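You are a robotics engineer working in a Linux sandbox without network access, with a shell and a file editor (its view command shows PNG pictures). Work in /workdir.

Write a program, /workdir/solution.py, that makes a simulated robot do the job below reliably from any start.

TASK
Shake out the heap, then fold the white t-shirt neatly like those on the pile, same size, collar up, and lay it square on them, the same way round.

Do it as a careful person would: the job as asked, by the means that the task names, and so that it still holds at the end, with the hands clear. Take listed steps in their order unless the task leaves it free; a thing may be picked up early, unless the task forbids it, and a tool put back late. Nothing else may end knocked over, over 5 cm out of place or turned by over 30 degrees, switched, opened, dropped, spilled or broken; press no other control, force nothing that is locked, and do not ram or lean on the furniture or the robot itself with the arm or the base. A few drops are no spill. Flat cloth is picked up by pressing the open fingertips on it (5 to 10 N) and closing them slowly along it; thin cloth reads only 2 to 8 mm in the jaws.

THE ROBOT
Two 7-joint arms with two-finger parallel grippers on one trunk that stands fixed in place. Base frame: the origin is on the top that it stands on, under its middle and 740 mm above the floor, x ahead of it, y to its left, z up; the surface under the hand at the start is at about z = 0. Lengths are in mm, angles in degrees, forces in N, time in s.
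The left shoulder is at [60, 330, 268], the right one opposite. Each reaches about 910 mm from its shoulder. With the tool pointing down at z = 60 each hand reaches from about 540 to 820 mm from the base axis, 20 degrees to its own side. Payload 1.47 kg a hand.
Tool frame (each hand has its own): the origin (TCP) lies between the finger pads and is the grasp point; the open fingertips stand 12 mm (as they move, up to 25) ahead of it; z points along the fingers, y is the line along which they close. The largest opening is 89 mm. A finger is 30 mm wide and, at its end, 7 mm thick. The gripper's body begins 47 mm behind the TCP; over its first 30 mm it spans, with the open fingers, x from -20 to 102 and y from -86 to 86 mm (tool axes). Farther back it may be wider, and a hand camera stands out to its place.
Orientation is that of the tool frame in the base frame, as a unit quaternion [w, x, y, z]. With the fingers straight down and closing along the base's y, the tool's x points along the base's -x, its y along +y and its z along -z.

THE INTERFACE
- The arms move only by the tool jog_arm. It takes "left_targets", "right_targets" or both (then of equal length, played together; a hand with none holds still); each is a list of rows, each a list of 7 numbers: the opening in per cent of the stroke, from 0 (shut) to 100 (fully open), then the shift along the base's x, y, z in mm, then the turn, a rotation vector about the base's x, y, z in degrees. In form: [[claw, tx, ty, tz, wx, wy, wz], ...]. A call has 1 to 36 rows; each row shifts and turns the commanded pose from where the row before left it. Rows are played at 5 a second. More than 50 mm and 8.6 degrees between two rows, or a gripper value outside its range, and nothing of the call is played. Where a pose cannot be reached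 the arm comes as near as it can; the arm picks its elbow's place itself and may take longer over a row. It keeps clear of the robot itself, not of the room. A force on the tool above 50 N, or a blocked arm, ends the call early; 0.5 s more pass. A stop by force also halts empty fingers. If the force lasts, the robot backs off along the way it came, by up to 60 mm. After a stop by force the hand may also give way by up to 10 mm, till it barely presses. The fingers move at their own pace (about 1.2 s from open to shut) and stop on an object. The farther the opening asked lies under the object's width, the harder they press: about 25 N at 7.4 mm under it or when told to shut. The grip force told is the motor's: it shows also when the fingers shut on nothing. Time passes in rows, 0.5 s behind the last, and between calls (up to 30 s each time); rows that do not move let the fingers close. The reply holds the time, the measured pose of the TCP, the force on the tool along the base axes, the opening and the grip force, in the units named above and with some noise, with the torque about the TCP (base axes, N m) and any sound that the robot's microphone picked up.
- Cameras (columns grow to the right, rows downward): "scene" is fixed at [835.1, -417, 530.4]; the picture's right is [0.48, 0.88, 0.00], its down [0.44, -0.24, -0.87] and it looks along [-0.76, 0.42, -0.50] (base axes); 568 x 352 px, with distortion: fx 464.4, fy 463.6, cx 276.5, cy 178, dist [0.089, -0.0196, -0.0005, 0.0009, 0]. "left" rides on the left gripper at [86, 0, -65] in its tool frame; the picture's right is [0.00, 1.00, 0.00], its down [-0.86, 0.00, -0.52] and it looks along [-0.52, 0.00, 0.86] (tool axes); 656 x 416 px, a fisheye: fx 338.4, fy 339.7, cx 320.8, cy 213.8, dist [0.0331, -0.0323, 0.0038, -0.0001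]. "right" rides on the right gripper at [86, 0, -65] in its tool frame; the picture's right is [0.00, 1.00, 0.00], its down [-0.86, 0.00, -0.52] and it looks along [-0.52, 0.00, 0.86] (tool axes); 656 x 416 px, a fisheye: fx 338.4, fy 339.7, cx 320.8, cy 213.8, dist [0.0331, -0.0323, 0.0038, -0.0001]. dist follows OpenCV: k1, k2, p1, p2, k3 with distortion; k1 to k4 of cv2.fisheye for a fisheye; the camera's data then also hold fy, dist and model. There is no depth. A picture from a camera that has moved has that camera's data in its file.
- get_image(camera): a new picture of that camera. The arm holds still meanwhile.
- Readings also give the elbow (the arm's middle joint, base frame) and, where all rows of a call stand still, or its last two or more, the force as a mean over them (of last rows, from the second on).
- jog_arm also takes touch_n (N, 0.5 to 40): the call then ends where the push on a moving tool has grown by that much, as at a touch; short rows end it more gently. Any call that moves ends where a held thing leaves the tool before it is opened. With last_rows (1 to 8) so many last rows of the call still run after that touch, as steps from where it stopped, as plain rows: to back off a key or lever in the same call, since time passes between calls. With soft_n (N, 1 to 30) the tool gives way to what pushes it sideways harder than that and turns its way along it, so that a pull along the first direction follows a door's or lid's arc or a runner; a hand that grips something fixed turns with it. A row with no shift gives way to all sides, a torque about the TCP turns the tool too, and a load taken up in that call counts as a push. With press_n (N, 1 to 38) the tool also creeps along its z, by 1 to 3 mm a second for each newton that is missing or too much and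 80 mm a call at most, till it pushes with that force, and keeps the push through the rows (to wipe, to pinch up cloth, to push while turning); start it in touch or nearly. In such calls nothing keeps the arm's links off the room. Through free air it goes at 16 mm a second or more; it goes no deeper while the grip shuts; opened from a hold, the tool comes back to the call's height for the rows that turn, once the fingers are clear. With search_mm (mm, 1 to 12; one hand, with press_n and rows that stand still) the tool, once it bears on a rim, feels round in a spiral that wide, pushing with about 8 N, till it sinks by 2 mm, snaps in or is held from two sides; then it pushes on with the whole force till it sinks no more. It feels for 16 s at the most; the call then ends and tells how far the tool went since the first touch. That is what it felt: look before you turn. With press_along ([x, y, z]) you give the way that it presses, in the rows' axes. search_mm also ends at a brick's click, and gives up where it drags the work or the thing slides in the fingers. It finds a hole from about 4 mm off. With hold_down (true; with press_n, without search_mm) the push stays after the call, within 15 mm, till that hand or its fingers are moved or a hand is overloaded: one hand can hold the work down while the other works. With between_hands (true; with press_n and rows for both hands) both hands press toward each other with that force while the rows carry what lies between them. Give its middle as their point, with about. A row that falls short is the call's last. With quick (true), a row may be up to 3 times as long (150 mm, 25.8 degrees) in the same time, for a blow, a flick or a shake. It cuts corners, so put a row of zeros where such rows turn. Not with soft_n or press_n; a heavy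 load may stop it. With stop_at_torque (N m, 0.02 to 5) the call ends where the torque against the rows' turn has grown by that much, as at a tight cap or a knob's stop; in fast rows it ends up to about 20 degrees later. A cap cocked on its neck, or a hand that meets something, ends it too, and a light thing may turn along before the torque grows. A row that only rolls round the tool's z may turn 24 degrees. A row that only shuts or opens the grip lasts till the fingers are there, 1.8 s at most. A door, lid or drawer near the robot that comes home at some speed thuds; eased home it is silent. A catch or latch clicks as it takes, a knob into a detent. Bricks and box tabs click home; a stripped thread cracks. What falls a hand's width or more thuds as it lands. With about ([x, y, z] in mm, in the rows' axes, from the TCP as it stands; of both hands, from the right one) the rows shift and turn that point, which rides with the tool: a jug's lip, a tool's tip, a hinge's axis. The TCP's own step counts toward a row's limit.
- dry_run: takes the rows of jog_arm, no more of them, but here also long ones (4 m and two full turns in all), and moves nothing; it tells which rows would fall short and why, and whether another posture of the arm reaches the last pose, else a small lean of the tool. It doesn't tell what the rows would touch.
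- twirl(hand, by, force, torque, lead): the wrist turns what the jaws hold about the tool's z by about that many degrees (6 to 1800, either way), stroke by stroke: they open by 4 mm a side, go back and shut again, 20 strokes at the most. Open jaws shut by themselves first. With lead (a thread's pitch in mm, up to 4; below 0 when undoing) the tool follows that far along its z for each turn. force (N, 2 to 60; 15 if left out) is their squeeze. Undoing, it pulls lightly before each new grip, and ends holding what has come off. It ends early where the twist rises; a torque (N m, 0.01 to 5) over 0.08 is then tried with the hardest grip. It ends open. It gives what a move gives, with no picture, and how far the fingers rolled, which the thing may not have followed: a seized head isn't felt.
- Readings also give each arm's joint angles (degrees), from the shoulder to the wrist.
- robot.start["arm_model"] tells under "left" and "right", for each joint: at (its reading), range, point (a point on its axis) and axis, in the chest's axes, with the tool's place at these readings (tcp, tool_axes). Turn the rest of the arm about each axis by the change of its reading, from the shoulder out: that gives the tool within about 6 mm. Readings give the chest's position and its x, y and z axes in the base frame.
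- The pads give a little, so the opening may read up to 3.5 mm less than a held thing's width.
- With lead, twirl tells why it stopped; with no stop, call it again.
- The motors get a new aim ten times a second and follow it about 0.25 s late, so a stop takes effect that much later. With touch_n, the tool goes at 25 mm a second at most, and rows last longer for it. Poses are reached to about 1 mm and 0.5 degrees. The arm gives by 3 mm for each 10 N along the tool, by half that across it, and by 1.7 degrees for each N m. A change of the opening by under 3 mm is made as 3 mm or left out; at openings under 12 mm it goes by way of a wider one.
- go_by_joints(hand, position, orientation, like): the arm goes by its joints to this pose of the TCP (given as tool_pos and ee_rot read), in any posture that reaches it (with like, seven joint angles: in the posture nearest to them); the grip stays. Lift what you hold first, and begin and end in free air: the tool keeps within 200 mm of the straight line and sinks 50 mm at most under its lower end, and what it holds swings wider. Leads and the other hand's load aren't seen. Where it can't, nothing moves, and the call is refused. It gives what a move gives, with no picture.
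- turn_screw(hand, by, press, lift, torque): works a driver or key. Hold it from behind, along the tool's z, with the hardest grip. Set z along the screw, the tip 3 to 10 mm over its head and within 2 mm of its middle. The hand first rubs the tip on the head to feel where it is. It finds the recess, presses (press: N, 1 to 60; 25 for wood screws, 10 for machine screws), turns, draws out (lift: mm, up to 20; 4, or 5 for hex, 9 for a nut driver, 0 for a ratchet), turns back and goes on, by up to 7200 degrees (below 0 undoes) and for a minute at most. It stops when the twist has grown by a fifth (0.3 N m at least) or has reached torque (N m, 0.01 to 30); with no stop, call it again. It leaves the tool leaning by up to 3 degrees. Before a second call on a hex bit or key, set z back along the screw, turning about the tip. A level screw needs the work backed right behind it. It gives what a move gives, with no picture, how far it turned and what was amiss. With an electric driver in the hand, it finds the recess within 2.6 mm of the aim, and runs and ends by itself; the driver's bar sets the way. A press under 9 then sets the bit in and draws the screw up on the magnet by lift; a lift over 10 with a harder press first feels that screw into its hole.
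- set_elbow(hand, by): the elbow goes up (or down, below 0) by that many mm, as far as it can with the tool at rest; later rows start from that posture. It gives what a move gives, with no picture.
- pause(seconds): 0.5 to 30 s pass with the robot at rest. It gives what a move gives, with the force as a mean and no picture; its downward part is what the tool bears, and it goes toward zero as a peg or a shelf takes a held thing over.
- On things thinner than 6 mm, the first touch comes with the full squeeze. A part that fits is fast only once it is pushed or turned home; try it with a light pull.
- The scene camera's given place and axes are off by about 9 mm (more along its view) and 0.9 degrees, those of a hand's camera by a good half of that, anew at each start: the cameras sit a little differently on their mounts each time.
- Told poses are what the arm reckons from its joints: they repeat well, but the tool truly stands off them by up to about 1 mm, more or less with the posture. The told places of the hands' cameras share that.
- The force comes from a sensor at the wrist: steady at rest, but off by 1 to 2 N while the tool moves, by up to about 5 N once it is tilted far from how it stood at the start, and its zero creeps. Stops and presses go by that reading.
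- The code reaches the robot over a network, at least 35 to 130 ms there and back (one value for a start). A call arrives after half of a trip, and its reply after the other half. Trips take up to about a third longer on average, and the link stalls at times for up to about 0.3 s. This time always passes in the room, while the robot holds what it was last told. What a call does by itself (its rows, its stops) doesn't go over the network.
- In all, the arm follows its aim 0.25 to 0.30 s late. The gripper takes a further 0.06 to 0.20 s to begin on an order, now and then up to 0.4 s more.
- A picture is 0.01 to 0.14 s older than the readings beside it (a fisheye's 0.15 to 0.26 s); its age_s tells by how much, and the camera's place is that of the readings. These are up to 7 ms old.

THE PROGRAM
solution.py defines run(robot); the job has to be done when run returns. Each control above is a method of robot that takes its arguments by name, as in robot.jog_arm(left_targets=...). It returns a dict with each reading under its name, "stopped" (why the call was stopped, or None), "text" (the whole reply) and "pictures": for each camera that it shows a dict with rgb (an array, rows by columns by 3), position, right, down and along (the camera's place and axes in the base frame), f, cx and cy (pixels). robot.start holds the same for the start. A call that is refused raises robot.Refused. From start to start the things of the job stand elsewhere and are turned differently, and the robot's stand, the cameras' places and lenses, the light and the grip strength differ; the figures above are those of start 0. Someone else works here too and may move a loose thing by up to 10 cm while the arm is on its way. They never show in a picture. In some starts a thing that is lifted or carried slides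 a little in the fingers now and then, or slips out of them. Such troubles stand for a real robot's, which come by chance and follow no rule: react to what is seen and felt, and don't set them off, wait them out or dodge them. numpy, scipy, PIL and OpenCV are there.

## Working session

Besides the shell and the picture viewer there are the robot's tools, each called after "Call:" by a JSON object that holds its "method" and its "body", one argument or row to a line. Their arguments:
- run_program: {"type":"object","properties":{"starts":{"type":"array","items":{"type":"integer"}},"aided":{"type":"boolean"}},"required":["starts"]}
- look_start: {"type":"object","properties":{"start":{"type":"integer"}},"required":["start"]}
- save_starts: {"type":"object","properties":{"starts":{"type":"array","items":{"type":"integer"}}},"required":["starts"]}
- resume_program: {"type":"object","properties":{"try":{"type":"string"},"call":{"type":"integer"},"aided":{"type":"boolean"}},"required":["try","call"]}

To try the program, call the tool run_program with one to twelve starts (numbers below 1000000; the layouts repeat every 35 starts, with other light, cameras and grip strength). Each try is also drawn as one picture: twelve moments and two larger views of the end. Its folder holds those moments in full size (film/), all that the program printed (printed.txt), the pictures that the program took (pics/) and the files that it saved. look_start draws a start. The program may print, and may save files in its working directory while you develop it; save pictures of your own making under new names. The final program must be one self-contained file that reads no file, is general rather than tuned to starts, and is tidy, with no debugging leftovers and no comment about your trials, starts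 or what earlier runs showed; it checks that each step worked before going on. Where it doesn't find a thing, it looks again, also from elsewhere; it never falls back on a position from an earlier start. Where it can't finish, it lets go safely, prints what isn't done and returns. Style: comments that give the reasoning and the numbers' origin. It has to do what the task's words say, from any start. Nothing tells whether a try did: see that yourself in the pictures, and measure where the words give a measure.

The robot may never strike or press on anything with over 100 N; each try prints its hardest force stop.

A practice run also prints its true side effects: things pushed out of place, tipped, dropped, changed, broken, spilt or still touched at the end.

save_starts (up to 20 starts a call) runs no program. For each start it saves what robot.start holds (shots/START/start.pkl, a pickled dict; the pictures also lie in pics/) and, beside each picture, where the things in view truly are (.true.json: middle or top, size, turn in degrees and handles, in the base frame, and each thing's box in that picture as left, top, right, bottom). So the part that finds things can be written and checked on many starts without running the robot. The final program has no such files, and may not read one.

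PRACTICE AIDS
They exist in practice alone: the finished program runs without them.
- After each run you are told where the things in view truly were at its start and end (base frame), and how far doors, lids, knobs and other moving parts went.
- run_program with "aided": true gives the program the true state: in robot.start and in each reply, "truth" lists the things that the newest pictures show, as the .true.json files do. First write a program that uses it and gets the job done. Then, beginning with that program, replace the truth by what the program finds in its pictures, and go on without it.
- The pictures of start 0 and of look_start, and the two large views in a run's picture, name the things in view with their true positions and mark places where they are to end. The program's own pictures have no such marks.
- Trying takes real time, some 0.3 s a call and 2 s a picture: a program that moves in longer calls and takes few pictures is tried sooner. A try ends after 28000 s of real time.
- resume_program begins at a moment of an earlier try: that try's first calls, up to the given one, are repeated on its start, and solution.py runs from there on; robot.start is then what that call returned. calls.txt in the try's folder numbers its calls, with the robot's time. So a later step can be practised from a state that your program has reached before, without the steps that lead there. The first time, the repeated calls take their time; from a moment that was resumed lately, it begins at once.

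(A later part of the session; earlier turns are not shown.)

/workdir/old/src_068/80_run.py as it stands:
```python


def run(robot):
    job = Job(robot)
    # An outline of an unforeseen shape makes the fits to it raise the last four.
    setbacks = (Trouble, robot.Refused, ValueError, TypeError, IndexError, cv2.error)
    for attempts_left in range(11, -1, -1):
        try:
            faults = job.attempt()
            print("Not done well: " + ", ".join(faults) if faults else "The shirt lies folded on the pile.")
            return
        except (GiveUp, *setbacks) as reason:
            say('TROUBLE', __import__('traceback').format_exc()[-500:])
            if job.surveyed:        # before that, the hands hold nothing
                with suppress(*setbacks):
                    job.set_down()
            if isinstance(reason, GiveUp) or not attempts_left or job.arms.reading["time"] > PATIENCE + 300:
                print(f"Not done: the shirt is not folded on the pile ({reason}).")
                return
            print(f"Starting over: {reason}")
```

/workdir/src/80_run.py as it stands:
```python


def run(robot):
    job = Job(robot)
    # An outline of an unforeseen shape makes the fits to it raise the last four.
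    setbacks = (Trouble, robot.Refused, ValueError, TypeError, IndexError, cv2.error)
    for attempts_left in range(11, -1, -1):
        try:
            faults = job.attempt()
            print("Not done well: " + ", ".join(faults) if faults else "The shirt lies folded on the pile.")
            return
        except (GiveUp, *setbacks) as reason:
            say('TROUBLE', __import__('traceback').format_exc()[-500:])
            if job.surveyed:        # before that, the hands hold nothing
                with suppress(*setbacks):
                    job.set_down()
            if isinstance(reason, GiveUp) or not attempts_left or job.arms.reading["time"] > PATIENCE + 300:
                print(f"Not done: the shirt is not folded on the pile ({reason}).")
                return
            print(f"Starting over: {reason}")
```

```bash
cd /workdir; cat src/10_base.py src/70_job.py src/80_run.py | head -420
```

```text
"""Shakes out the white t-shirt, folds it like those on the pile and lays it on them.

1. Survey the table, the walls, the basket and the pile with a hand's camera.
2. Shake out: lift, shake and lay the shirt by its tips until it lies flat and face down.
3. Fold both sides in, then the hem's half over the collar's.
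4. Roll the folded shirt over, so that front and collar are on top.
5. Carry it onto the pile, measure it there and lay it anew if it is off.

Each step begins with a look at what the one before has left. If that is not as it should be,
or the shirt slips, the job starts over from step 2. Lengths are in mm, angles in degrees.
"""
from collections import namedtuple
from contextlib import suppress
from functools import cache
from heapq import heappop, heappush
from itertools import accumulate, islice, product, takewhile

import cv2
import numpy as np
from scipy import ndimage as ndi
from scipy.optimize import least_squares
from scipy.spatial.transform import Rotation

HANDS = ("left", "right")
OTHER = {"left": "right", "right": "left"}


class Trouble(Exception):
    """A step did not work; the shirt may be in any state and has to be looked at again."""


class Missed(Trouble):
    """A pinch took nothing, so the shirt still lies as it did."""


class Slipped(Trouble):
    """Cloth left the jaws."""


class GiveUp(Exception):
    """The job cannot be finished."""


def way(angle):
    """Unit vector on the table for an angle in degrees."""
    a = np.radians(angle)
    return np.stack([np.cos(a), np.sin(a)], -1)


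def angle_of(v):
    v = np.asarray(v)
    return np.degrees(np.arctan2(v[..., 1], v[..., 0]))


def wrap(angle, period=360):
    return (angle + period / 2) % period - period / 2


def norm(v):
    return np.linalg.norm(v, axis=-1)


def unit(v):
    return v / (norm(v)[..., None] + 1e-9)


# ---------------------------------------------------------------- the job
PATIENCE = 1800.0       # s; until then, a result that is not neat is done over
# Ways out for opened hands, as (run, rise). On the second, the rear finger strokes the pinch's pleat flat.
LEAVING, STROKING = ((12, 10), (20, 95)), ((30, 1), (42, 8), (45, 95))


class Job:
    def __init__(self, robot):
        self.arms = Arms(robot)
        self.room = self.eye = None
        self.surveyed = False
        self.misses = 0         # pinches in a row that took nothing; the next takes more
        self.mount = {hand: np.zeros(6) for hand in HANDS}

    # ------------------------------------------------------------ looking
    def shot(self, hand):
        return Shot(self.arms.picture(hand), self.arms.poses(), hand, self.mount[hand])

    def pile_in(self, shot):
        return find_pile(Map(shot, PILE_TOP, self.room.table), self.room.table)

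    def views(self, *places):
        """Shots from those of the places (arguments of `view`) that the arm can get to."""
        for place in places:
            with suppress(Trouble):
                yield self.view(*place)

    def survey(self):
        """Finds the table, what stands on it and round it, and the true place of one hand's camera."""
        self.arms.take_view_posture()
        shots = {hand: self.shot(hand) for hand in HANDS}
        self.room = self.arms.room = Room(list(shots.values()))
        pile = self.pile_in(shots["left"]) or self.pile_in(shots["right"])
        for self.eye in HANDS:
            y = SHOULDER[self.eye][1]
            pile = pile or next(filter(None, map(self.pile_in, self.views([[330, y]], [[400, y / 2], 520]))), None)
        if not pile:
            raise GiveUp("the pile is not to be seen")
        self.room.set_pile(pile)
        # The hand nearer to the pile will take the shirt there, and its camera does the looking.
        self.eye = pile.hand
        if not self.calibrate(shots[self.eye]):
            self.calibrate(self.look_at_pile())
        # Leaning back, the camera sees the table's rear edge.
        back = list(islice(self.views([[330, 0], 500, -8], [[360, SHOULDER[self.eye][1] / 3], 500, -8]), 1))
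        shot = self.view([300, 0])
        self.room = self.arms.room = Room([shot, *back, shots[self.eye].remounted(self.mount[self.eye])])
        self.room.set_pile(self.pile_in(shot) or pile)
        self.surveyed = True

    def hold_eye(self, pose):
        """Takes the eye's hand to a pose and the other arm as far from it as it goes; tells if it can."""
        pose = eased(self.eye, pose, self.room)
        options = [{self.eye: pose, OTHER[self.eye]: rest} for rest in rests(OTHER[self.eye], self.room)]
        gaps = [clearance({hand: np.array([poses[hand]] * 2) for hand in HANDS}, self.room).min() for poses in options]
        for poses, gap in zip(options, gaps):
            if gap > max(SAFE_GAP, min(max(gaps), AMPLE_GAP) - 5):
                self.arms.travel(poses)
                if self.arms.claw[self.eye] < 100:      # wide open, the fingers hide least
                    self.arms.set_claws([self.eye], 100)
                return True
        return False

    def view(self, point, height=630, lean=25):
        """A shot from over this point; leaning by 31 degrees, the camera would look straight down.

        Where the arm would have to lean far to get that high, it stays lower."""
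        poses = np.array([[*point, min(height, most), 180, lean, 0] for most in (630, 560, 490)], float)
        strain = np.maximum(norm(eased(self.eye, poses, self.room) - poses), 20)
        if not self.hold_eye(poses[strain.argmin()]):
            raise Trouble("the arms cannot get into place for a look")
        return self.shot(self.eye)

    def calibrate(self, first):
        """Fits the eye's mount to the pile's print, seen in this shot and more; tells if it could."""
        hand, side = self.eye, -np.sign(SHOULDER[self.eye][1])
        ink = (self.pile_in(first) or self.room.pile).ink
        out = heading(hand, ink)
        sightings = [(first, print_dots(first, ink))]
        # Views near and far, with the hand turned both ways and the print in different parts
        # of the picture: (turn, height, shift toward the middle, shift outward, lean).
        for turn, height, inward, outward, lean in ((90, 400, 240, 0, 25), (90, 150, 120, 0, 0),
                                                    (-45, 150, 0, 0, 0), (-90, 380, 0, 80, 0)):
            point = ink + inward * way(out + 90 * side) + outward * way(out)
            if self.hold_eye([*point, height, heading(hand, point) + 180 + side * turn, *(lean * way(out))]):
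                shot = self.shot(hand)
                sightings.append((shot, print_dots(shot, ink)))
        count = max(len(dots) for _, dots in sightings)
        sightings = [(shot, dots) for shot, dots in sightings if len(dots) == count]
        mount = camera_mount(sightings) if count > 1 and len(sightings) > 2 else None
        say('calib', len(sightings), count, FITS and np.round(FITS[-1].x[:7], 1).tolist(), FITS and float(np.abs(FITS[-1].fun).max()))
        if mount is not None:
            self.mount[hand] = mount
        return mount is not None

    def note_pile(self, shot, least=0.0):
        """Updates the pile's place, if the shot shows it bare and at least this far from the known one."""
        known, pile = self.room.pile, self.pile_in(shot)
        if pile and abs(pile.light - known.light) < 0.12 and abs(pile.width / known.width - 1) < 0.05 \
                and abs(pile.length / known.length - 1) < 0.05:
            moved = norm(pile.corners() - known.corners()).max()
            if moved >= least:
                self.room.set_pile(pile)
            if moved > 20:
                self.room.places = self.room.landings = None

    def look(self, height=6):
        """The shirt as it lies now; if it is not all in view, from other places too."""
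        found, points = [], [[300, 0], [330, -200], [330, 200]]
        for count in range(3):
            with suppress(Trouble):
                shot = self.view(points[count])
                self.note_pile(shot, 12)
                cloth = Cloth(Map(shot, height, self.room.table), self.room)
                if len(cloth.hidden) < 20:      # 15 mm of its outline
                    return cloth
                found.append(cloth)
                # Halfway toward what is hidden, then right over it.
                aims = np.linspace(cloth.middle, cloth.hidden.mean(0), 3) - [40, 0]
                points[count + 1:] = np.clip(aims, [240, -230], [400, 230])[count + 1:]
        if not found:
            raise Trouble("the white shirt is not to be seen")
        return min(found, key=lambda cloth: len(cloth.hidden))

    def look_at_pile(self):
        return self.view(self.room.pile.frame.origin - [30, 0], 480)

    # ------------------------------------------------------------ handling
    def gape(self, wanted):
        """How wide (mm) the jaws open for a pinch; wider after each that took nothing."""
        return min(wanted + 8 * self.misses, 84)

    def pinch(self, plan, gape=44, least=1.0):
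        """Sets the plan's hands on the cloth, this wide open (mm), and gathers at least so much of it."""
        if not plan:
            raise Trouble("the arms cannot do the next step where the shirt lies")
        hands = list(plan.start)
        say('  pinch', float(plan.worth), *[(h[0], np.round(p).astype(int).tolist()) for h, p in plan.start.items()])
        try:
            self.arms.travel(plan.over)
            self.arms.set_claws(hands, self.gape(gape) / STROKE * 100)
            self.arms.move([plan.start])
            press = dict(press_n=7, press_along=[0, 0, -1])
            for _ in range(3):      # each call sinks by some 25 mm
                self.arms.jog({hand: [STILL] * 7 for hand in hands}, **press)
                if all(self.arms.force(hand)[2] > 3 for hand in hands):
                    break
            for _ in range(3):      # a fold that pops out of the closing jaws ends the call
                with suppress(Slipped):
                    self.arms.set_claws(hands, 0, **press)
                    break
        except Trouble:
            self.room.shunned += plan.start.values()
            raise
        if not all(self.arms.holds(hand, least) for hand in hands):
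            self.misses += 1
            self.arms.set_claws(hands, 35)
            self.arms.rise(hands)
            raise Missed("a pinch took no cloth")
        self.misses = 0
        return hands

    def check_hold(self, hands):
        if not all(map(self.arms.holds, hands)):
            raise Slipped("the shirt slipped out of a hand")

    def carry(self, stops, step=46.0):
        try:
            self.arms.move(stops, step)
        except Trouble:
            if all(map(self.arms.holds, stops[-1])):        # not a slip, so the way is at fault
                self.room.shunned += stops[-1].values()
            raise
        self.check_hold(stops[-1])

    def let_go(self, hands, away, way_out):
        """Opens a little and leaves in the direction `away`, off the cloth's edge, by (run, rise)."""
        self.arms.set_claws(hands, 35)
        poses = self.arms.poses()
        for share in (1, 0.6, 0):       # less far, if something is in the way
            stops = [{hand: poses[hand] + [*(share * run * way(away)), rise, 0, 0, 0] for hand in hands}
                     for run, rise in way_out]
            stops[-1] = {hand: eased(hand, pose, self.room) for hand, pose in stops[-1].items()}
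            gaps = clearance(tracks_through(poses, stops), self.room)
            if gaps.min() > min(gaps[0], 0) - 8:
                break
        try:
            self.arms.move(stops)
        except Trouble:                 # the cloth is laid all the same
            self.arms.rise(hands)

    def set_down(self):
        """After a mishap: whatever is still held goes down on the table, and the hands open."""
        holding = [hand for hand in HANDS if self.arms.holds(hand) and self.arms.pose(hand)[2] > HOVER + 20][:1]
        self.arms.set_claws([hand for hand in HANDS if hand not in holding], 50)
        for hand in holding:
            point = GRID.reshape(-1, 2)[self.room.workable.argmax()]
            pose = eased(hand, [*point, HOVER, heading(hand, point) + 180, 0, 0], self.room)
            with suppress(Trouble):
                self.arms.travel({hand: pose, OTHER[hand]: rests(OTHER[hand], self.room)[0]})
            self.arms.set_claws([hand], 50)
        with suppress(Trouble):
            self.arms.rise(HANDS)

    def insist(self, faults):
        """Starts over for any fault, as long as there is time for that."""
        if faults and self.arms.reading["time"] < PATIENCE:
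            raise Trouble(", ".join(faults))

    def shake(self, hands, direction):
        """Quick strokes to and fro, which make folds and sleeves fall out."""
        poses = self.arms.poses()
        stroke = max((np.array([*(length * way(direction)), 0, 0, 0, 0]) for length in (70, -70)),
                     key=lambda shift: min(SAFE_GAP, clearance(
                         tracks_through(poses, [{hand: poses[hand] + shift for hand in hands}]), self.room).min()))
        self.arms.jog({hand: [stroke, STILL, -stroke, STILL] * 2 for hand in hands}, quick=True)
        self.check_hold(hands)

    def stretch(self, hands, longest):
        """Parts the hands until the cloth between them is taut (it gives about 0.1 N a mm)."""
        line = self.arms.pose(hands[0])[:2] - self.arms.pose(hands[1])[:2]
        span, line = norm(line), unit(line)
        while span < longest - 6:
            pull = (self.arms.force(hands[1]) - self.arms.force(hands[0]))[:2] @ line / 2
            if pull > 1.8:
                return span - 6
            step = min(16 if pull < 0.8 else 8, (longest - span) / 2)
            poses = self.arms.poses()
            self.carry([{hand: eased(hand, poses[hand] + [*(side * step * line), 0, 0, 0, 0], self.room)
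                         for hand, side in zip(hands, (1, -1))}])
            span += 2 * step
        return span

    def lay(self, plan, frame):
        """Lifts the shirt, stretches it if two hands hold it, shakes it and lays it down."""
        say('lay to', frame.origin, frame.angle)
        hands = self.pinch(plan)
        self.carry(plan.stops[:LIFTED])
        down = plan.stops[LIFTED:]
        if len(hands) == 2:
            line = down[-1]["left"][:2] - down[-1]["right"][:2]
            short = np.array([*((norm(line) - self.stretch(hands, norm(line))) * unit(line)), 0, 0, 0, 0])
            say('  span', float(norm(line) - norm(short)))
            # The hands share what the cloth is shorter than planned; evenly, if there is room for that.
            ways = [[{hand: eased(hand, stop[hand] + share * short, self.room)
                      for hand, share in zip(HANDS, (-left, 1 - left))} for stop in down]
                    for left in (0.5, 0.25, 0.75, 0, 1)]
            poses = self.arms.poses()
            down = max(ways, key=lambda stops: min(0, clearance(tracks_through(poses, stops), self.room).min()))
        self.shake(hands, frame.angle)
        self.carry(down)
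        self.let_go(hands, frame.angle, STROKING)
        return frame

    def handle(self, plan, gape, least=1.0, way_out=LEAVING):
        """Pinches, follows a plan, and leaves in the direction of its last move."""
        hands = self.pinch(plan, gape, least)
        self.carry(plan.stops, 38)
        self.let_go(hands, last_direction(plan), way_out)

    def plan_ahead(self, folding=False):
        """Works out, backward from the pile, where the steps before can take place."""
        room = self.room
        if not room.landings:
            room.stations = stations(room)
            room.landings = landings(room)
        if folding and room.landings and not room.places:
            room.places = folding_places(room)
        if not room.landings or folding and not room.places:
            raise GiveUp("there is no room to fold the shirt and take it to the pile")

    # ------------------------------------------------------------ shaking out
    def draw_out(self, spots):
        """Lifts the shirt by one tip, shakes it and draws it out; what hung lowest then trails."""
        hang = 550      # from a hem corner to the far sleeve
        frames = layings([(0, 15), (0, 60 - hang), (0, 10 - hang)], oblong(90, 120, 400),
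                         [(-60, -hang - 50), (60, -hang - 50)], self.room)
        for spot in spots:
            hands = [hand for hand in HANDS if plan_for({hand: (spot, [])}, self.room)]
            found = best_laying(frames[:80], lambda frame: best_of(
                dragging_plan(hand, spot, hang, frame, self.room) for hand in hands))
            if found:
                return self.lay(*found)
        raise GiveUp("no part of the shirt can be reached")

    def spread(self, cloth, tips):
        """Lays the shirt from two of its tips, stretched; gives the frame, or None if it cannot."""
        hang = 370      # under the line between two corners
        spots = [cloth.spot(tip) for tip in tips]
        pairs = hand_orders(spots, self.room)
        for span in (540, 480):     # the diagonal; failing room for that, from sleeve to sleeve
            frames = layings([(span / 2 - 15, 20), (15 - span / 2, 20), (150, 20 - hang), (-150, 20 - hang)],
                             oblong(160, 30, hang), curtain(hang), self.room)
            found = best_laying(frames, lambda frame: best_of(
                laying_plan(pair, span, hang, frame, self.room) for pair in pairs), 12)
            if found:
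                return self.lay(*found)
        return None

    def can_fold(self, shirt, laid, layings_made):
        """Whether the shirt lies well enough for what follows, or nearly as well as it can.
        From the third laying on, less and less is asked for."""
        self.plan_ahead(folding=True)
        ease = ease_of_folding(shirt, self.room)
        say('  ease', float(ease), 'best', float(self.room.places[0][0]))
        if ease > min(self.room.places[0][0] - 20, -30) - 8 * max(layings_made - 2, 0):
            return True
        # The place where it was laid has proved to forgive too little.
        self.room.places = sorted(((worth - 12 * (frame is laid), frame, sides)
                                   for worth, frame, sides in self.room.places), key=lambda place: -place[0])
        return False

    def lay_by_hem(self, cloth, shirt, face_up):
        """Lays the shirt out by its hem, face down if its face is known. Gives the frame, or
        None if it cannot, and whether the face is up afterwards."""
        self.plan_ahead(folding=True)
        spots, places = cloth.hem_spots(shirt), self.room.places
        good = [place for place in places if place[0] > places[0][0] - 15]
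        say('hem', shirt.origin, shirt.angle, 'face_up', face_up, 'ink', len(cloth.ink), len(good), len(places))
        for choice, planner in product((good, places[len(good):]), (hem_laying, hem_shifting)):
            found = choice and planner(spots, shirt.angle, face_up, choice, self.room)
            if found:
                plan, frame, turns = found
                say('  by', planner.__name__, choice is good, 'turns', turns)
                return self.lay(plan, frame), None if face_up is None else face_up != turns
        return None, None

    def shake_out(self):
        """Gets the shirt to lie flat and face down where it can be folded.

        What hangs lowest from one tip is a corner. Stretched between two tips, the shirt shows
        a sleeve, and stretched from that, the other one. Laid from both sleeves, it shows its
        hem, and laid from the hem, it lies flat."""
        laid, face_up, done, self.misses = None, None, [], 0
        while len(done) < 16 and self.misses < 6:
            cloth = self.look()
            shirt, likeness = find_hem(cloth, laid)
            say('state', float(likeness), done)
            if likeness > 0.86 and cloth.longer(shirt) > -40:       # nothing is folded over the print
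                face_up = len(cloth.ink) > 40
                if cloth.lies_flat(shirt) and not face_up and self.can_fold(shirt, laid, done.count("hem")):
                    return shirt
            with suppress(Missed):
                step, frame = "hem", None
                if likeness > 0.86 and done[-6:] != ["hem"] * 6 and self.misses < 3:
                    frame, face_up = self.lay_by_hem(cloth, shirt, face_up)
                if not frame:
                    face_up = None
                    step, frame = self.unfold(cloth, laid, done)
                laid = frame
                done.append(step)
        raise Trouble("the shirt does not come to lie flat")

    def unfold(self, cloth, laid, done):
```

```bash
cd /workdir; cat src/10_base.py src/70_job.py src/80_run.py | tail -n +421
```

```text
        """Spreads the shirt or draws it out, as the last laying allows; gives which, and the frame."""
        tips = []
        if laid:
            drawn = done[-1] == "draw"
            tips.append(cloth.farthest(laid.angle + 180) if drawn else cloth.sleeve(laid))
            ends = [cloth.farthest(laid.angle + turn) for turn in ((0,) if drawn else (70, -70))]
            other = max(ends, key=lambda end: norm(end - tips[0]))
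            say('  tips', float(norm(tips[0] - other)))
            # Drawn out to less than 400 mm, the shirt still clings together.
            loose = not drawn or norm(tips[0] - other) > 400 or done[-2:] == ["draw"] * 2
            if loose and "draw" in done[-8:] and done[-5:] != ["spread"] * 5 and self.misses < 2:
                frame = self.spread(cloth, [tips[0], other])
                if frame:
                    return "spread", frame
        spots = cloth.spots_on_pile() + [cloth.spot(tip) for tip in tips + cloth.tips()]
        skipped = self.misses // 2 % len(spots)
        return "draw", self.draw_out(spots[skipped:] + spots[:skipped])

    # ------------------------------------------------------------ folding
    def persist(self, step, shirt, height):
        """Looks and does a step, again if a pinch takes nothing; someone may have moved the shirt."""
        for _ in range(3):
            with suppress(Missed):
                return step(self.look(height), shirt)
        raise Trouble("the fingers get no hold of the shirt")

    def half_width(self):
        """Of the shirt with its sides folded in; the steps that follow widen it a little."""
        return (self.room.pile.width - 9) / 2

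    def fold_side(self, cloth, shirt, side, line):
        """Folds in a side with its sleeve, about the line |u| = `line`."""
        u, v = shirt.of(cloth.edge)
        sleeve = np.clip(v[np.argmax(np.where(v > 260, side * u + 0.1 * v, -np.inf))] - 12, 335, 385)
        corner = cloth.ends(shirt, side * (cloth.side(shirt, side, [40]) - 25))[0][0] + 20
        tip, edge = cloth.side(shirt, side, [sleeve, corner]) - [10, 6]
        say('flap', side, np.array([tip, sleeve, edge, corner]), line)
        # Closing the fingers draws the whole shirt toward them, by 7 mm at the sleeve and 16 at the hem.
        # Where the hands have no room at the very tips, they take the cloth farther in.
        plans = ((flap_plan(shirt, side, [(min(tip, most), sleeve), (edge, corner + up)], line + np.array([7, 16]),
                            self.room), cost) for most, up, cost in ((250, 0, 0), (210, 0, 15), (190, 25, 25)))
        self.handle(best_of(costing(plan, cost) for plan, cost in plans), 44)
        return shirt

    def fold_first_side(self, cloth, shirt):
        hem = cloth.along_sides(shirt, (1, -1), 250)[0]
        return self.fold_side(cloth, Frame(hem.origin, angle_of(cloth.neck(hem) - hem.origin)), 1, self.half_width())

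    def fold_second_side(self, cloth, shirt):
        """Parallel to the first; where that is off, width and collar share the error."""
        edge, strays = cloth.along_sides(shirt, (1,), 430)
        shirt = Frame(edge.at(-self.half_width(), 0), edge.angle)
        neck = shirt.of(cloth.neck(shirt))[0]
        say('one flap: stray', float(np.ptp(strays)), 'neck', float(neck), 'other side', cloth.side(shirt, -1, [40, 240]))
        if np.ptp(strays) > 25 or abs(neck) > 25 or not abs(cloth.side(shirt, -1, [40])[0] - HALF_BODY) < 35:
            raise Trouble("the first side is not folded in straight")
        return self.fold_side(cloth, shirt, -1, self.half_width() - neck / 4)

    def fold_hem(self, cloth, shirt):
        """Turns the hem's half over onto the collar's, which is limp and would not stay smooth."""
        pile = self.room.pile
        shirt, edges = cloth.along_sides(shirt, (1, -1), 430)
        widths, (neck, length) = edges[0] - edges[1], shirt.of(cloth.neck(shirt))
        say('strip', widths[::3], 'neck', float(neck), 'len', float(length))
        if widths.max() > pile.width + 45 or abs(length - SHIRT_LENGTH) > 35:
            raise Trouble("the second side is not folded in")
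        if widths.max() > pile.width + 20 or abs(np.median(widths) - pile.width + 8) > 17 or abs(neck) > 20:
            self.insist(["the sides are not folded in evenly"])
        across = edges[:, 0] + [-17, 17]
        places = list(zip(across, cloth.ends(shirt, across)[0] + 17))
        self.handle(halving_plan(shirt, places, length + OVERSHOOT, self.room), 58, 2.95)
        return shirt

    def roll_over(self, cloth, shirt):
        """Brings front and collar to the top. A pinch that reads under 4 mm has not all layers."""
        folded = Folded(cloth, shirt.angle)
        if abs(folded.length - SHIRT_LENGTH / 2) > 50:
            raise Trouble("the hem is not folded over")
        self.plan_ahead()
        self.handle(best_rolling(folded, self.room), 44, 4, ((12, 6), (25, 8), (28, 95)))
        return Frame(folded.frame.origin, folded.frame.angle + 180)

    # ------------------------------------------------------------ stacking
    def carry_folded(self, plan, folded, on_pile=False):
        """A pinch that reads under 6.3 mm mostly has only one half, and the shirt would unfold."""
        gape = self.gape(folded.gape)
        hands = self.pinch(plan, folded.gape, 6.3 - 0.5 * self.misses)
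        away = last_direction(plan)
        # Cloth that the jaws have spanned but not gathered hangs down with the rest; on the soft
        # pile they gather more. Each hand makes up for its slack (the factors are empirical):
        # upward while the shirt hangs, and onward once it lies.
        shares = [(0, 1)] * (len(plan.stops) - 7) + [(0.6, 1)] + [(1, 0)] * 3
        for hand in hands:
            slack = 0.68 * (gape - 67) - (gape - folded.gape) / 2 - 5 * (self.arms.width(hand) - 8.2) - 6 * on_pile
            for stop, (onward, upward) in zip(plan.stops[3:], np.clip(slack, -25, 22) * np.array(shares)):
                stop[hand] = eased(hand, stop[hand] + [*(onward * way(away)), upward, 0, 0, 0], self.room)
        if plan.swing:
            self.carry(plan.stops[:4], 38)
            self.carry(plan.stops[4:4 + plan.swing], 140)
        self.carry(plan.stops[4 + plan.swing if plan.swing else 0:], 38)
        self.let_go(hands, away, STROKING)

    def stack(self, cloth, shirt):
        """Carries the shirt onto the pile; first to a better place, if the arms need that."""
        for may_stage in (True, True, False):
            folded = Folded(cloth, shirt.angle)
            self.insist(folded.faults(self.room.pile, 6))
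            folded.find_holds(5 * self.misses)
            self.note_pile(self.look_at_pile())
            self.plan_ahead()
            direct = stacking_plan(folded, self.room)
            staged, station = staging_plan(folded, self.room) if may_stage else (None, None)
            plan = best_of([direct, staged])
            say('stack', direct and float(direct.worth), plan and float(plan.worth))
            self.carry_folded(plan, folded)
            if plan is direct:
                return
            cloth, shirt.angle = self.look(16), station.angle

    def square_up(self):
        """Looks at the shirt on the pile and lays it anew if it is off; gives what is still amiss."""
        pile = self.room.pile
        for tries_left in (2, 1, 0):
            shot = self.look_at_pile()
            under, cloth = (Cloth(Map(shot, PILE_TOP + rise, self.room.table), self.room, True) for rise in (0, 14))
            frame = pile_under(under.view, under.mask, pile)
            if frame is not pile.frame:
                say('pile was', pile.frame.origin, pile.frame.angle, 'now', frame.origin, frame.angle)
                pile.frame, self.room.landings = frame, None
                self.room.set_pile(pile)
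            folded = Folded(cloth, pile.frame.angle)
            # The fewer fresh starts are left, the less is to be gained by one for a near thing.
            faults = folded.faults(pile)
            square = folded.lies_square(pile, 3 * min(self.arms.reading["time"] / PATIENCE, 1))
            if not tries_left or faults or square:
                break
            self.plan_ahead()
            folded.find_holds(5 * self.misses)
            plan = stacking_plan(folded, self.room)
            if not plan:
                break
            with suppress(Missed):
                self.carry_folded(plan, folded, on_pile=True)
        return faults + ([] if square else ["it does not lie square on the pile"])

    def attempt(self):
        """The whole job, from any state of the shirt; gives what is still amiss."""
        if not self.surveyed:
            self.survey()
        shirt = self.shake_out()
        # Each step checks the one before; the outline lies higher with each fold.
        for step, height in ((self.fold_first_side, 6), (self.fold_second_side, 8), (self.fold_hem, 10),
                             (self.roll_over, 16), (self.stack, 16)):
            shirt = self.persist(step, shirt, height)
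        faults = self.square_up()
        self.insist(faults)
        return faults


def run(robot):
    job = Job(robot)
    # An outline of an unforeseen shape makes the fits to it raise the last four.
    setbacks = (Trouble, robot.Refused, ValueError, TypeError, IndexError, cv2.error)
    for attempts_left in range(11, -1, -1):
        try:
            faults = job.attempt()
            print("Not done well: " + ", ".join(faults) if faults else "The shirt lies folded on the pile.")
            return
        except (GiveUp, *setbacks) as reason:
            say('TROUBLE', __import__('traceback').format_exc()[-500:])
            if job.surveyed:        # before that, the hands hold nothing
                with suppress(*setbacks):
                    job.set_down()
            if isinstance(reason, GiveUp) or not attempts_left or job.arms.reading["time"] > PATIENCE + 300:
                print(f"Not done: the shirt is not folded on the pile ({reason}).")
                return
            print(f"Starting over: {reason}")
```

```bash
cd /workdir; cat src/45_plans.py
```

```text
# ---------------------------------------------------------------- planning
FINGER = 25.0           # the shut fingertips stand this far under the TCP
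PINCH_HEIGHT = 42.0     # of the TCP over flat cloth, before it feels down to it
HOVER = 130.0           # of the TCP while an empty hand passes over cloth
SAFE_GAP = 5.0          # the balls are fuller than the links, so a small gap between them will do
LEAST_GAP = -3.0        # and where there is no other way, they may overlap by this much
AMPLE_GAP = 25.0        # more room than this is not sought
# The tilts that a hand may have while it pinches, and afterwards.
TILTS = [(0, 0), *((side * first, side * later) for side in (1, -1) for first, later in ((14, 14), (14, 28), (28, 28)))]

# A place to pinch: the direction along which the jaws close, the height of what the cloth
# lies on, by how many degrees the closing direction may be off, and by how many the hand
# leans so that the finger on that side is the lower one.
Spot = namedtuple("Spot", "point closing ground skews dip", defaults=(0.0, (0, -25, 25), 0))
# `over` and `start` hold a pose for each hand: before it goes down to the cloth, and after.
# `swing` is the number of stops, from the fifth on, that have to be played in one row each.
Plan = namedtuple("Plan", "worth over start stops swing", defaults=(0,))


def rests(hand, room):
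    """High poses out of the other arm's way, on several headings from the shoulder."""
    side = np.sign(SHOULDER[hand][1])
    poses = np.array([[*(SHOULDER[hand][:2] + 320 * way(side * a)), 520, 180 + side * a, *(5 * way(side * a))]
                      for a in (0, -15, 20, 45, -35, 70)])
    return poses[room_for(hand, poses, room)[0] > SAFE_GAP]


def detours(hand, begin, goal, room):
    """Poses by way of which a hand may go: on the straight line, and above or inward of its ends."""
    poses = [*np.linspace(begin, goal, 4)[1:3]]
    for pose in (begin, goal):
        poses += [[*pose[:2], max(pose[2], 330), *pose[3:]],
                  [*(pose[:2] + [400, 0]) / 2, max(pose[2], 200), pose[3], 0, 0]]
    poses = eased(hand, poses, room)
    return poses[room_for(hand, poses, room)[0] > 0]


def route(chains, angles, begin, goal, room, refused):
    """Moves by the joints, [(hand, pose)], that take the hands in turn from their poses to their
    goals, if need be by way of detours and rests. An A* search; gives None without a way."""
    poses = {hand: [begin[hand], goal[hand], *rests(hand, room), *detours(hand, begin[hand], goal[hand], room)]
             for hand in HANDS}
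    places = {hand: [angles[hand]] + [chains[hand].angles_for(pose) for pose in poses[hand][1:]] for hand in HANDS}
    there = {hand: np.abs(goal[hand] - begin[hand]).max() < 3 for hand in HANDS}

    def seconds(hand, a, b):
        stays = a == b or there[hand] and (a, b) == (0, 1)
        return 0 if stays else 1 + np.abs(places[hand][a] - places[hand][b]).max() / 50

    @cache
    def swept(hand, a, b):
        track, posture = chains[hand].sweep(places[hand][a], places[hand][b])
        gaps, balls = room_for(hand, track, room, posture)
        # go_by_joints would seek another way if this one strayed 200 mm or sank by 50.
        strays = norm(track[:, :3] - np.linspace(track[0, :3], track[-1, :3], len(track)))
        lowest = min(track[0, 2], track[-1, 2])
        return np.minimum.reduce([gaps, 190 - strays, track[:, 2] - max(lowest - 45, min(lowest, HOVER) - 20)]), balls

    queue, seen = [(0, 0, (0, 0), ())], set()
    while queue:
        _, cost, state, moves = heappop(queue)
        if not any(seconds(hand, k, 1) for hand, k in zip(HANDS, state)):
            return [(hand, poses[hand][k]) for hand, k in moves]
        if state not in seen:
            seen.add(state)
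            for side, hand in enumerate(HANDS):
                standing = swept(OTHER[hand], state[1 - side], state[1 - side])[1][:1]
                for k in range(1, len(poses[hand])):
                    gaps, balls = swept(hand, state[side], k)
                    gaps = np.minimum(gaps, between(balls, standing))
                    lack = min(AMPLE_GAP, gaps[0], gaps[-1] if k == 1 else np.inf) - gaps.min()
                    ends = np.append(poses[hand][state[side]], poses[hand][k])
                    if gaps.min() > min(0, gaps[0]) - 12 and all(norm(ends - other) > 10 for other in refused):
                        after = (k, state[1]) if side == 0 else (state[0], k)
                        spent = cost + seconds(hand, state[side], k) + (max(lack, 0) / 8) ** 2
                        left = sum(seconds(other, j, 1) for other, j in zip(HANDS, after))
                        heappush(queue, (spent + left, spent, after, (*moves, (hand, k))))
    return None


def ways_for(hand, spot, path, aside, room, tilts, skews):
    """The ways in which a hand can pinch a spot and follow a path: costs and stops for each.

    A hand may tilt about its line of closing, since both fingertips then still touch. A path's
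    rows are poses, with the yaw counted from the pinch's, and the share of tilt and dip that stays."""
    options = np.reshape([(skew, *tilt, yaw) for skew in skews for tilt in tilts
                          for yaw in yaws_for(hand, spot.point, spot.closing + skew)], (-1, 4))
    rows = np.array([[*(spot.point + aside), spot.ground + HOVER, 0, 0, 0, 1],
                     [*spot.point, spot.ground + PINCH_HEIGHT, 0, 0, 0, 1], *path], float)
    skew, first, later, yaw = options.T[..., None]
    tilt, closing = np.where(np.arange(len(rows)) < 2, first, later), spot.closing + skew + rows[:, 3]
    stops = np.repeat(rows[None, :, :6], len(options), 0)
    stops[..., 3] += yaw
    stops[..., 4:] += rows[:, 6:] * (tilt[..., None] * way(closing + 90) - spot.dip * way(closing))
    costs = np.abs(options - [0, 0, 0, 180 + heading(hand, spot.point)]) @ [0.3, 0, 0.4, 0.02]
    costs += np.maximum(np.abs(first[:, 0]) - 14, 0)        # more tilted, only a corner of each finger takes cloth
    # A pinch that has failed twice is not tried again.
    failures = (norm(stops[:, 1:2] - np.reshape(room.shunned, (-1, 6))) < 20).sum(1)
    clear = (room_for(hand, stops[:, 1], room)[0] > LEAST_GAP) & (failures < 2)
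    wanted, costs = stops[clear], costs[clear]
    stops = eased(hand, wanted, room)
    stops[:, 1] = wanted[:, 1]
    # Any other lean twists the cloth in the fingers.
    costs += 0.15 * norm(stops - wanted).max(1) + 0.3 * np.maximum(norm(stops[..., 4:]).max(1) - 35, 0)
    for pose in room.shunned:
        costs += 20 * (norm(stops - pose).min(1) < 20)
    return costs, stops


def plan_for(tasks, room):
    """The best plan for {hand: (spot, path)}, or None. A hand without a task gets out of the way."""
    count = 2 + len(next(iter(tasks.values()))[1])
    rows = np.linspace(0, count - 1, 4 * count - 3)
    blend = np.maximum(0, 1 - np.abs(rows[:, None] - np.arange(count)))     # from stops to rows
    best = None
    for plain in (True, False):         # upright hands first; most often they will do
        ways = []
        for hand in HANDS:
            if hand in tasks:
                spot, path = tasks[hand]
                # go_by_joints does not take the hands as near to each other as rows do.
                aside = spot.point - np.mean([other.point for other, _ in tasks.values()], 0)
                aside = 15 * unit(aside) * (norm(aside) < 120)
                tilts, skews = (TILTS[:1], (0,)) if plain else (TILTS, spot.skews)
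                costs, stops = ways_for(hand, spot, path, aside, room, tilts, skews)
            else:
                stops = np.repeat(rests(hand, room)[:, None], count, 1)
                costs = 0.1 * np.arange(len(stops))
            gaps, balls = room_for(hand, blend @ stops, room)
            gaps = gaps.min(1) if hand in tasks else np.full(len(stops), AMPLE_GAP)
            clear = gaps > LEAST_GAP
            ways.append((costs[clear], stops[clear], gaps[clear], balls[clear].astype(np.float32)))
            if not clear.any():
                break
        else:
            costs, stops, gaps, balls = zip(*ways)
            gap = np.minimum(between(balls[0][:, None], balls[1][None]).min(-1) - 4, np.minimum.outer(*gaps))
            worth = np.interp(gap, [LEAST_GAP, SAFE_GAP, AMPLE_GAP], [-20, SAFE_GAP, AMPLE_GAP], -np.inf)
            worth -= np.add.outer(*costs)
            chosen = np.unravel_index(worth.argmax(), worth.shape)
            if worth[chosen] > (best.worth if best else -np.inf):
                poses = {hand: options[k] for hand, options, k in zip(HANDS, stops, chosen)}
                best = Plan(worth[chosen], {hand: poses[hand][0] for hand in HANDS},
                            {hand: poses[hand][1] for hand in tasks},
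                            [{hand: poses[hand][k] for hand in tasks} for k in range(2, count)])
        if best and best.worth > 10:
            break
    return best


def best_of(plans):
    return max((plan for plan in plans if plan), key=lambda plan: plan.worth, default=None)


def last_direction(plan):
    return angle_of(sum(plan.stops[-1][hand] - plan.stops[-3][hand] for hand in plan.start))


def costing(plan, cost):
    return plan and plan._replace(worth=plan.worth - cost)


def best_laying(frames, planner, count=6):
    """Weighs room for the cloth against room for the arms; gives (plan, frame) or None."""
    tried = ((spare, planner(frame), frame) for spare, frame in frames)
    found = list(islice((item for item in tried if item[1]), count))
    return max(found, key=lambda item: 0.5 * min(item[0], 25) + item[1].worth)[1:] if found else None


def oblong(half_width, near, far):
    return [(half_width, -near), (half_width, -far), (-half_width, -far), (-half_width, -near)]


def layings(pinched, lying, hanging, room):
    """Where cloth may be laid, the roomiest first: [(room in mm, frame)].

    A frame's origin is where the hands end and its v the way they drag. In it are given the
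    points to be pinched next, the cloth's outline, and where it hangs before it touches."""
    origins = GRID[::8, ::8][room.workable[::8, ::8] > -10]
    # Points so close together that no corner of the pile fits between them.
    lying = [*np.concatenate([np.linspace(a, b, int(norm(b - a) / 50) + 1, endpoint=False)
                              for a, b in zip(np.array(lying), np.roll(lying, 1, 0))]), np.mean(lying, 0)]
    found = []
    for angle in range(0, 360, 10):
        turned = Frame([0, 0], angle)
        spare = np.min([weight * sample(layer, origins[:, None] + turned.at(*np.transpose(points))).min(1)
                        for layer, points, weight in ((room.workable, pinched, 1), (room.free, lying, 1),
                                                      (room.airy, hanging, 2))], 0)
        chosen = []
        for k in np.argsort(-spare)[:150]:
            if spare[k] > -25 and len(chosen) < 6 and all(norm(origins[k] - origins[j]) > 30 for j in chosen):
                chosen.append(k)
        found += [(spare[k], Frame(origins[k], angle)) for k in chosen]
    return sorted(found, key=lambda item: -item[0])


def descent(hang, run_up=50.0):
    """(v, height) of the hands that lay hanging cloth down, ending at v = 0.

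    Going forward as far as down lays the cloth without slack. The start is flatter, so that
    the lower end is already dragged as it touches and cannot tuck under."""
    top = hang + FINGER
    return [(-hang - run_up, top + 10 + run_up / 2), (-hang + 60, top - 45), (-0.45 * hang, 0.47 * hang + FINGER),
            (-45, 65), (0, FINGER + 6)]


HEM_SPAN = 2 * HALF_BODY - 32       # between the hands, when they hold the hem's corners
HEM_OUT = 24.0  # the hem comes to lie this far beyond where the hands end
LIFTED = 3      # so many stops of a laying bring the cloth to where it hangs ready


def lifting(begin, frame, hang, ground=0.0):
    """(point, share of the turn, height) of the stops that lift cloth from a ground this high
    and lay it along a frame."""
    (first, top), *down = descent(hang)
    ready = frame.at(0, first)
    return [(begin, 0, ground + 150), ((begin + ready) / 2, 0.5, max(0.8 * top, min(top, 330))), (ready, 1, top),
            *((frame.at(0, v), 1, height) for v, height in down)]


def two_handed(spots, frame, side, stages, room):
    """Takes two spots, the left hand's first, and ends with that hand on this side of the frame.

    The hands turn with the line between them, so nothing twists. A stage is (that line's middle,
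    share of the turn, height, its length, how far the hands lean ahead, share of their tilt)."""
    # The arms cannot cross, so the line from the right hand to the left one stays within
    # 125 degrees of +y.
    before, after = (wrap(angle - 90) for angle in (angle_of(spots[0].point - spots[1].point), frame.angle + 90 * side))
    if max(abs(before), abs(after)) > 125:
        return None
    turn = after - before
    return plan_for({hand: (spot, [[*(middle + half * span * way(90 + before + share * turn)), height, share * turn,
                                    *(-lean * frame.along), tilt]
                                   for middle, share, height, span, lean, tilt in stages])
                     for hand, spot, half in zip(HANDS, spots, (0.5, -0.5))}, room)


def laying_plan(spots, span, hang, frame, room, sides=(1, -1)):
    """Lifts the cloth by two spots, stretches it to a span and lays it along a frame."""
    left, right = (spot.point for spot in spots)
    stages = lifting((left + right) / 2, frame, hang)
    stages = [(middle, share, height, apart, 0, 1 - share)
              for part, apart in ((stages[:LIFTED], min(norm(left - right), span)), (stages[LIFTED - 1:], span))
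              for middle, share, height in part]
    return best_of(two_handed(spots, frame, side, stages, room) for side in sides)


def dragging_plan(hand, spot, hang, frame, room):
    """Lifts the cloth by one spot and draws it out along the frame, the pinched tip ahead."""
    stages = lifting(spot.point, frame, hang, spot.ground)
    turn = wrap(frame.angle - spot.closing, 180)
    return plan_for({hand: (spot, [[*point, height, share * turn, 0, 0, 1 - share]
                                   for point, share, height in stages])}, room)


def turning_plan(spots, landings, room, lean=20):
    """Two hands turn an edge over, in an arc about the line midway to where it lands."""
    paths = []
    for spot, landing in zip(spots, landings):
        move = landing - spot.point
        paths.append([[*(spot.point + share * move), FINGER + 8 + rise * norm(move) / 2, 0,
                       *(-tilt * lean * unit(move)), 1]
                      for share, rise, tilt in ((0.03, 0.2, 0), (0.2, 0.6, 0), (0.5, 0.8, 0.3),
                                                (0.8, 0.5, 0.7), (1, 0.06, 1))])
    return best_of(plan_for(dict(zip(hands, zip(spots, paths))), room) for hands in (HANDS, HANDS[::-1]))


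def flap_plan(shirt, side, places, folds, room):
    """Folds one side in. `places` are the (|u|, v) to pinch, `folds` the |u| of the fold there."""
    return turning_plan([Spot(shirt.at(side * u, v), shirt.angle + 90) for u, v in places],
                        [shirt.at(side * (2 * fold - u), v) for (u, v), fold in zip(places, folds)], room)


def halving_plan(shirt, places, reach, room):
    """Folds the hem's half over. `places` are the (u, v) to pinch; they land at `reach` - v, and a
    little farther apart, so that the hem does not sag."""
    return turning_plan([Spot(shirt.at(u, v), shirt.angle + 180, 0, (0, -20, 20), 10) for u, v in places],
                        [shirt.at(u + 4 * np.sign(u), reach - v) for u, v in places], room)


def ease_of_folding(shirt, room):
    """The worth of the hardest of the steps that follow, for a shirt that lies in this frame."""
    def plans():
        yield halving_plan(shirt, [(-83, 7), (83, 7)], SHIRT_LENGTH + OVERSHOOT, room)
        for side in (1, -1):
            yield flap_plan(shirt, side, [(200, 360), (HALF_BODY - 8, 20)], (107, 116), room)
        yield best_rolling(Packet(Frame(shirt.at(0, 360), shirt.angle), length=246, reach=260), room)

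    worths = [plan.worth for plan in takewhile(bool, plans())]
    return min(worths) if len(worths) == 4 else -np.inf


def folding_places(room):
    """Where the shirt can be laid out by its hem and then be folded, the best first:
    [(worth, frame of that laying, the sides of it on which the left hand can be)]."""
    places = []
    pinched = [(side * u, -v) for side in (1, -1) for u, v in ((HALF_BODY - 8, 20), (200, 360))]
    for spare, frame in layings(np.add(pinched, [0, HEM_OUT]), SHIRT * [1, -1] + [0, HEM_OUT],
                                curtain(SHIRT_LENGTH), room):
        if sum(frame.angle == other.angle for _, other, _ in places) < 2 and len(places) < 24:
            corners = hem_at(frame)
            sides = [side for side in (1, -1)
                     if laying_plan(corners[::side], HEM_SPAN, SHIRT_LENGTH, frame, room, [side])]
            ease = ease_of_folding(Frame(frame.at(0, HEM_OUT), frame.angle + 180), room) if sides else -np.inf
            if ease > -np.inf:
                # The hem may come to lie 15 mm farther out, and have to be taken up again there.
                cramped = not hand_orders(hem_at(frame, HEM_OUT + 15), room)
                places.append((ease + 0.4 * min(spare, 25) - 20 * cramped, frame, sides))
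    return sorted(places, key=lambda place: -place[0])


def hem_at(frame, out=HEM_OUT / 2):
    """The spots at the hem's corners, once the hem is laid in this frame."""
    return [Spot(frame.at(side * HEM_SPAN / 2, out), frame.angle) for side in (1, -1)]


def curtain(hang):
    """Where the shirt hangs between two hands before it is laid."""
    return [(u, descent(hang)[0][0]) for u in np.linspace(-170, 170, 5)]


def hand_orders(spots, room):
    """The orders (left, right) in which the two hands can take two spots."""
    return [pair for pair in (spots, spots[::-1])
            if plan_for({hand: (spot, []) for hand, spot in zip(HANDS, pair)}, room)]


def same_face_side(pair, body):
    """The side of a laying's frame on which the left hand keeps the same face up.

    `body` is the direction in which the cloth now extends from the pair of spots."""
    return int(np.sign(wrap(body - angle_of(pair[0].point - pair[1].point))))


def hem_laying(spots, body, turn_over, places, room):
    """The best (plan, frame, whether it turns the shirt over) that lays the shirt out for folding.

    `turn_over` is true, false, or None if it may be either."""
    found = []
    pairs = hand_orders(spots, room)
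    for worth, frame, sides in places:
        for pair, side in product(pairs, sides):
            turns = side != same_face_side(pair, body)
            plan = turn_over in (None, turns) and laying_plan(pair, HEM_SPAN, SHIRT_LENGTH, frame, room, [side])
            if plan:
                found.append((worth + 0.3 * plan.worth, (plan, frame, turns)))
        if len(found) > 2:
            break
    return max(found, key=lambda item: item[0])[1] if found else None


def hem_shifting(spots, body, turn_over, places, room):
    """Like hem_laying, but a laying of the lower part only, from which hem_laying can go on.

    As the arms cannot cross, turning the shirt over mostly needs the hands to swap corners."""
    hang = 280      # enough for the hem to be recognized again
    pairs = hand_orders(spots, room)
    frames = layings([(-160, 0), (160, 0)], oblong(170, 100, 220), curtain(hang), room)
    for _, frame in sorted(frames, key=lambda item: abs(wrap(item[1].angle - 90, 180)) + 0.2 * abs(item[1].origin[1])
                           - min(item[0], 30))[:60]:
        for pair, side in product(pairs, (1, -1)):
            plan = laying_plan(pair, HEM_SPAN, hang, frame, room, [side])
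            turns = side != same_face_side(pair, body)
            left_to_turn = None if turn_over is None else turn_over != turns
            if plan and hem_laying(hem_at(frame), frame.angle + 180, left_to_turn, places, room):
                return plan, frame, turns
    return None


# The shirt once it is folded: its frame (at its middle, v toward the collar), its size, the v of
# the inner fingers that take its open end, and how wide (mm) the jaws are open for that. The
# sizes given here serve for plans made ahead.
Packet = namedtuple("Packet", "frame width length reach holds gape", defaults=(206.0, 236.0, 250.0, (62.0, 62.0), 60.0))
OVERSHOOT = 12.0     # the hem is laid this far beyond the collar; rolling over takes it back
GRIP_IN = 18.0      # from a side of the folded shirt to the middle of the fingers at its corner
# Hanging, the folded shirt curves so that its fold lands 40 mm beyond the hands. These strokes,
# one a row, match its period of 0.8 s and swing the fold out to 100 mm.
UNSWUNG, SWING = 40, (35, 70, 35, 0)


def corners_of(packet):
    return packet.frame.at(np.array([-1, 1, 1, -1]) * packet.width / 2, np.array([-1, -1, 1, 1]) * packet.length / 2)


def rolling_plan(packet, back, room):
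    """Turns the folded shirt over by its fold: drags it back this far, then leads the fold over
    the open end. Gives the plan and the shirt afterwards.

    The open end just brushes the table as it flips. With more of it lying there, that would
    be tucked under; hanging free, the folded-in sides would open."""
    frame, fold = packet.frame, 13 - packet.length / 2
    spots = [Spot(frame.at(side * (packet.width / 2 - GRIP_IN), fold), frame.angle + 180, 6, (0, -12, 12), 10)
             for side in (1, -1)]
    high = packet.reach
    arc = [(back - 30, 80, 0), (0, high - 80, 0), (100, high - 30, 5), (170, high - 15, 15), (240, high - 30, 20),
           (high + 120, 90, 25), (high + 170, 41, 25)]
    arc = [(v - back, height, lean) for v, height, lean in arc]
    rolled = Packet(Frame(frame.at(0, fold + arc[-1][0] - 95), frame.angle + 180))
    if sample(room.free, [*corners_of(rolled), *(corners_of(packet)[:2] - back * frame.along)]).min() < 0:
        return None, rolled
    paths = [[[*(spot.point + v * frame.along), height, 0, *(-lean * frame.along), 1] for v, height, lean in arc]
             for spot in spots]
    return best_of(plan_for(dict(zip(hands, zip(spots, paths))), room) for hands in (HANDS, HANDS[::-1])), rolled


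def best_rolling(packet, room):
    """The roll that does best, counting the way to the pile from where it ends."""
    plans = []
    for back in (210, 290, 140):
        plan, rolled = rolling_plan(packet, back, room)
        if plan and all(plan.worth > other.worth for other in plans):
            onward = stacking_plan(rolled, room) or staging_plan(rolled, room, 6)[0]
            plans += [plan._replace(worth=min(plan.worth, onward.worth))] if onward else []
    return best_of(plans)


def carrying_plan(packet, goal, room, onto=0.0, throw=15):
    """Lifts the folded shirt by the corners of its open end and lays it in another frame.

    So both ends of each folded-in side are held, and it hangs as a closed pouch. The outer
    fingers dip to the table, or they would pass over the lowest layers. The hands stay `throw`
    short of where the fold is to lie."""
    frame, half = packet.frame, packet.width / 2 - GRIP_IN
    points = frame.at([half, -half], np.array(packet.holds) + packet.gape / 2)
    ground = PILE_TOP * (sample(room.off_pile, points).min() < 10)
    spots = [Spot(point, frame.angle, ground + 6, (0, -10, 10), 4 if ground else 12) for point in points]
    hang = packet.length / 2 + np.mean(packet.holds)
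    span, top = norm(points[0] - points[1]) + 2, hang + 40
    # (distance from the fold, height, lean). Going down, the hands keep the shirt taut, and at
    # last they tip back, so that the collar does not curl under.
    laying = [(throw, top, 0), *((throw + stroke, top, 0) for stroke in SWING if throw > UNSWUNG),
              (max(throw, 0.37 * hang), hang - 40, 0), (max(throw + 30, 0.68 * hang), hang - 70, 0),
              (hang - 22, 60, -10), (hang - 2, 28, -25), (hang, 8, -30)]
    laying = [(goal.at(0, out - packet.length / 2 - 3), 1, onto + FINGER + height, span, tipped, 1)
              for out, height, tipped in laying]
    begin, high = points.mean(0) - 15 * frame.along, max(ground, onto) + FINGER + top - 20
    # The way bows out round the nearer shoulder; close to that, its elbow would go far back.
    shoulder = SHOULDER[room.pile.hand][:2]
    (near, first), (far, last) = ((norm(end - shoulder), angle_of(end - shoulder)) for end in (begin, laying[0][0]))
    stages = [(shoulder + (near + share * (far - near)) * way(first + share * (last - first)), share, high, span, 0, 1)
              for share in (0, 1 / 3, 2 / 3)] + laying
    askew = Frame(goal.origin, goal.angle + angle_of(points[0] - points[1]) - frame.angle - 90)    # as the corners are
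    plan = best_of(two_handed(spots[::side], askew, side, stages, room) for side in (1, -1))
    return plan and plan._replace(swing=len(SWING) + 2 if throw > UNSWUNG else 0)


def stations(room):
    """Where the folded shirt may be put down on its way, about as the pile lies; the best first."""
    outline = corners_of(Packet(Frame([0, -90], 90)))
    frames = layings(outline[2:], outline, [(0, -200)], room)
    frames.sort(key=lambda item: 0.3 * abs(wrap(item[1].angle - room.pile.frame.angle))
                + 0.05 * abs(item[1].origin[1]) - min(item[0], 50))
    chosen = {}
    for _, frame in frames:     # one for each direction
        chosen.setdefault(frame.angle, Frame(frame.at(0, -90), frame.angle))
    return list(chosen.values())


def landings(room):
    """The best ways to lay the shirt on the pile: [(cost, frame, throw)].

    Where the farther hand barely reaches, the shirt is swung out and laid a little nearer to it."""
    pile, far = room.pile.frame, SHOULDER[OTHER[room.pile.hand]][:2]
    options = [(1.5 * shift + cost, Frame(pile.origin + shift * unit(far - pile.origin), pile.angle), throw)
               for shift, (throw, cost) in product((0, 6, 12), ((15, 0), (38, 4), (65, 10), (90, 16), (110, 26)))]
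    # Nearly level, a hand reaches 920 mm at the most.
    options = [(cost, frame, throw) for cost, frame, throw in sorted(options, key=lambda option: option[0])
               if norm(frame.at([-85, 85], throw - 118) - far).min() < 920]
    for start in room.stations[:8]:
        found = []
        for option in options:
            if all(option[0] < AMPLE_GAP - 20 - worth for worth, _ in found) or len(found) < 3:
                plan = carrying_plan(Packet(start), option[1], room, PILE_TOP + 10, option[2])
                found += [(plan.worth - option[0], option)] if plan else []
        if found:
            return [option for _, option in sorted(found, key=lambda item: -item[0])[:3]]
    return []


def stacking_plan(packet, room):
    return best_of(costing(carrying_plan(packet, frame, room, PILE_TOP + 10, throw), cost - room.landings[0][0])
                   for cost, frame, throw in room.landings)


def staging_plan(packet, room, tries=40):
    """Carries the shirt to a place on the table from which it gets to the pile; that second pinch
    counts as much as no room at all for an arm."""
    for frame in room.stations[:tries]:
        plan = carrying_plan(packet, frame, room)
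        onward = plan and stacking_plan(Packet(frame), room)
        if onward:
            return plan._replace(worth=min(plan.worth, onward.worth) - AMPLE_GAP), frame
    return None, None
```

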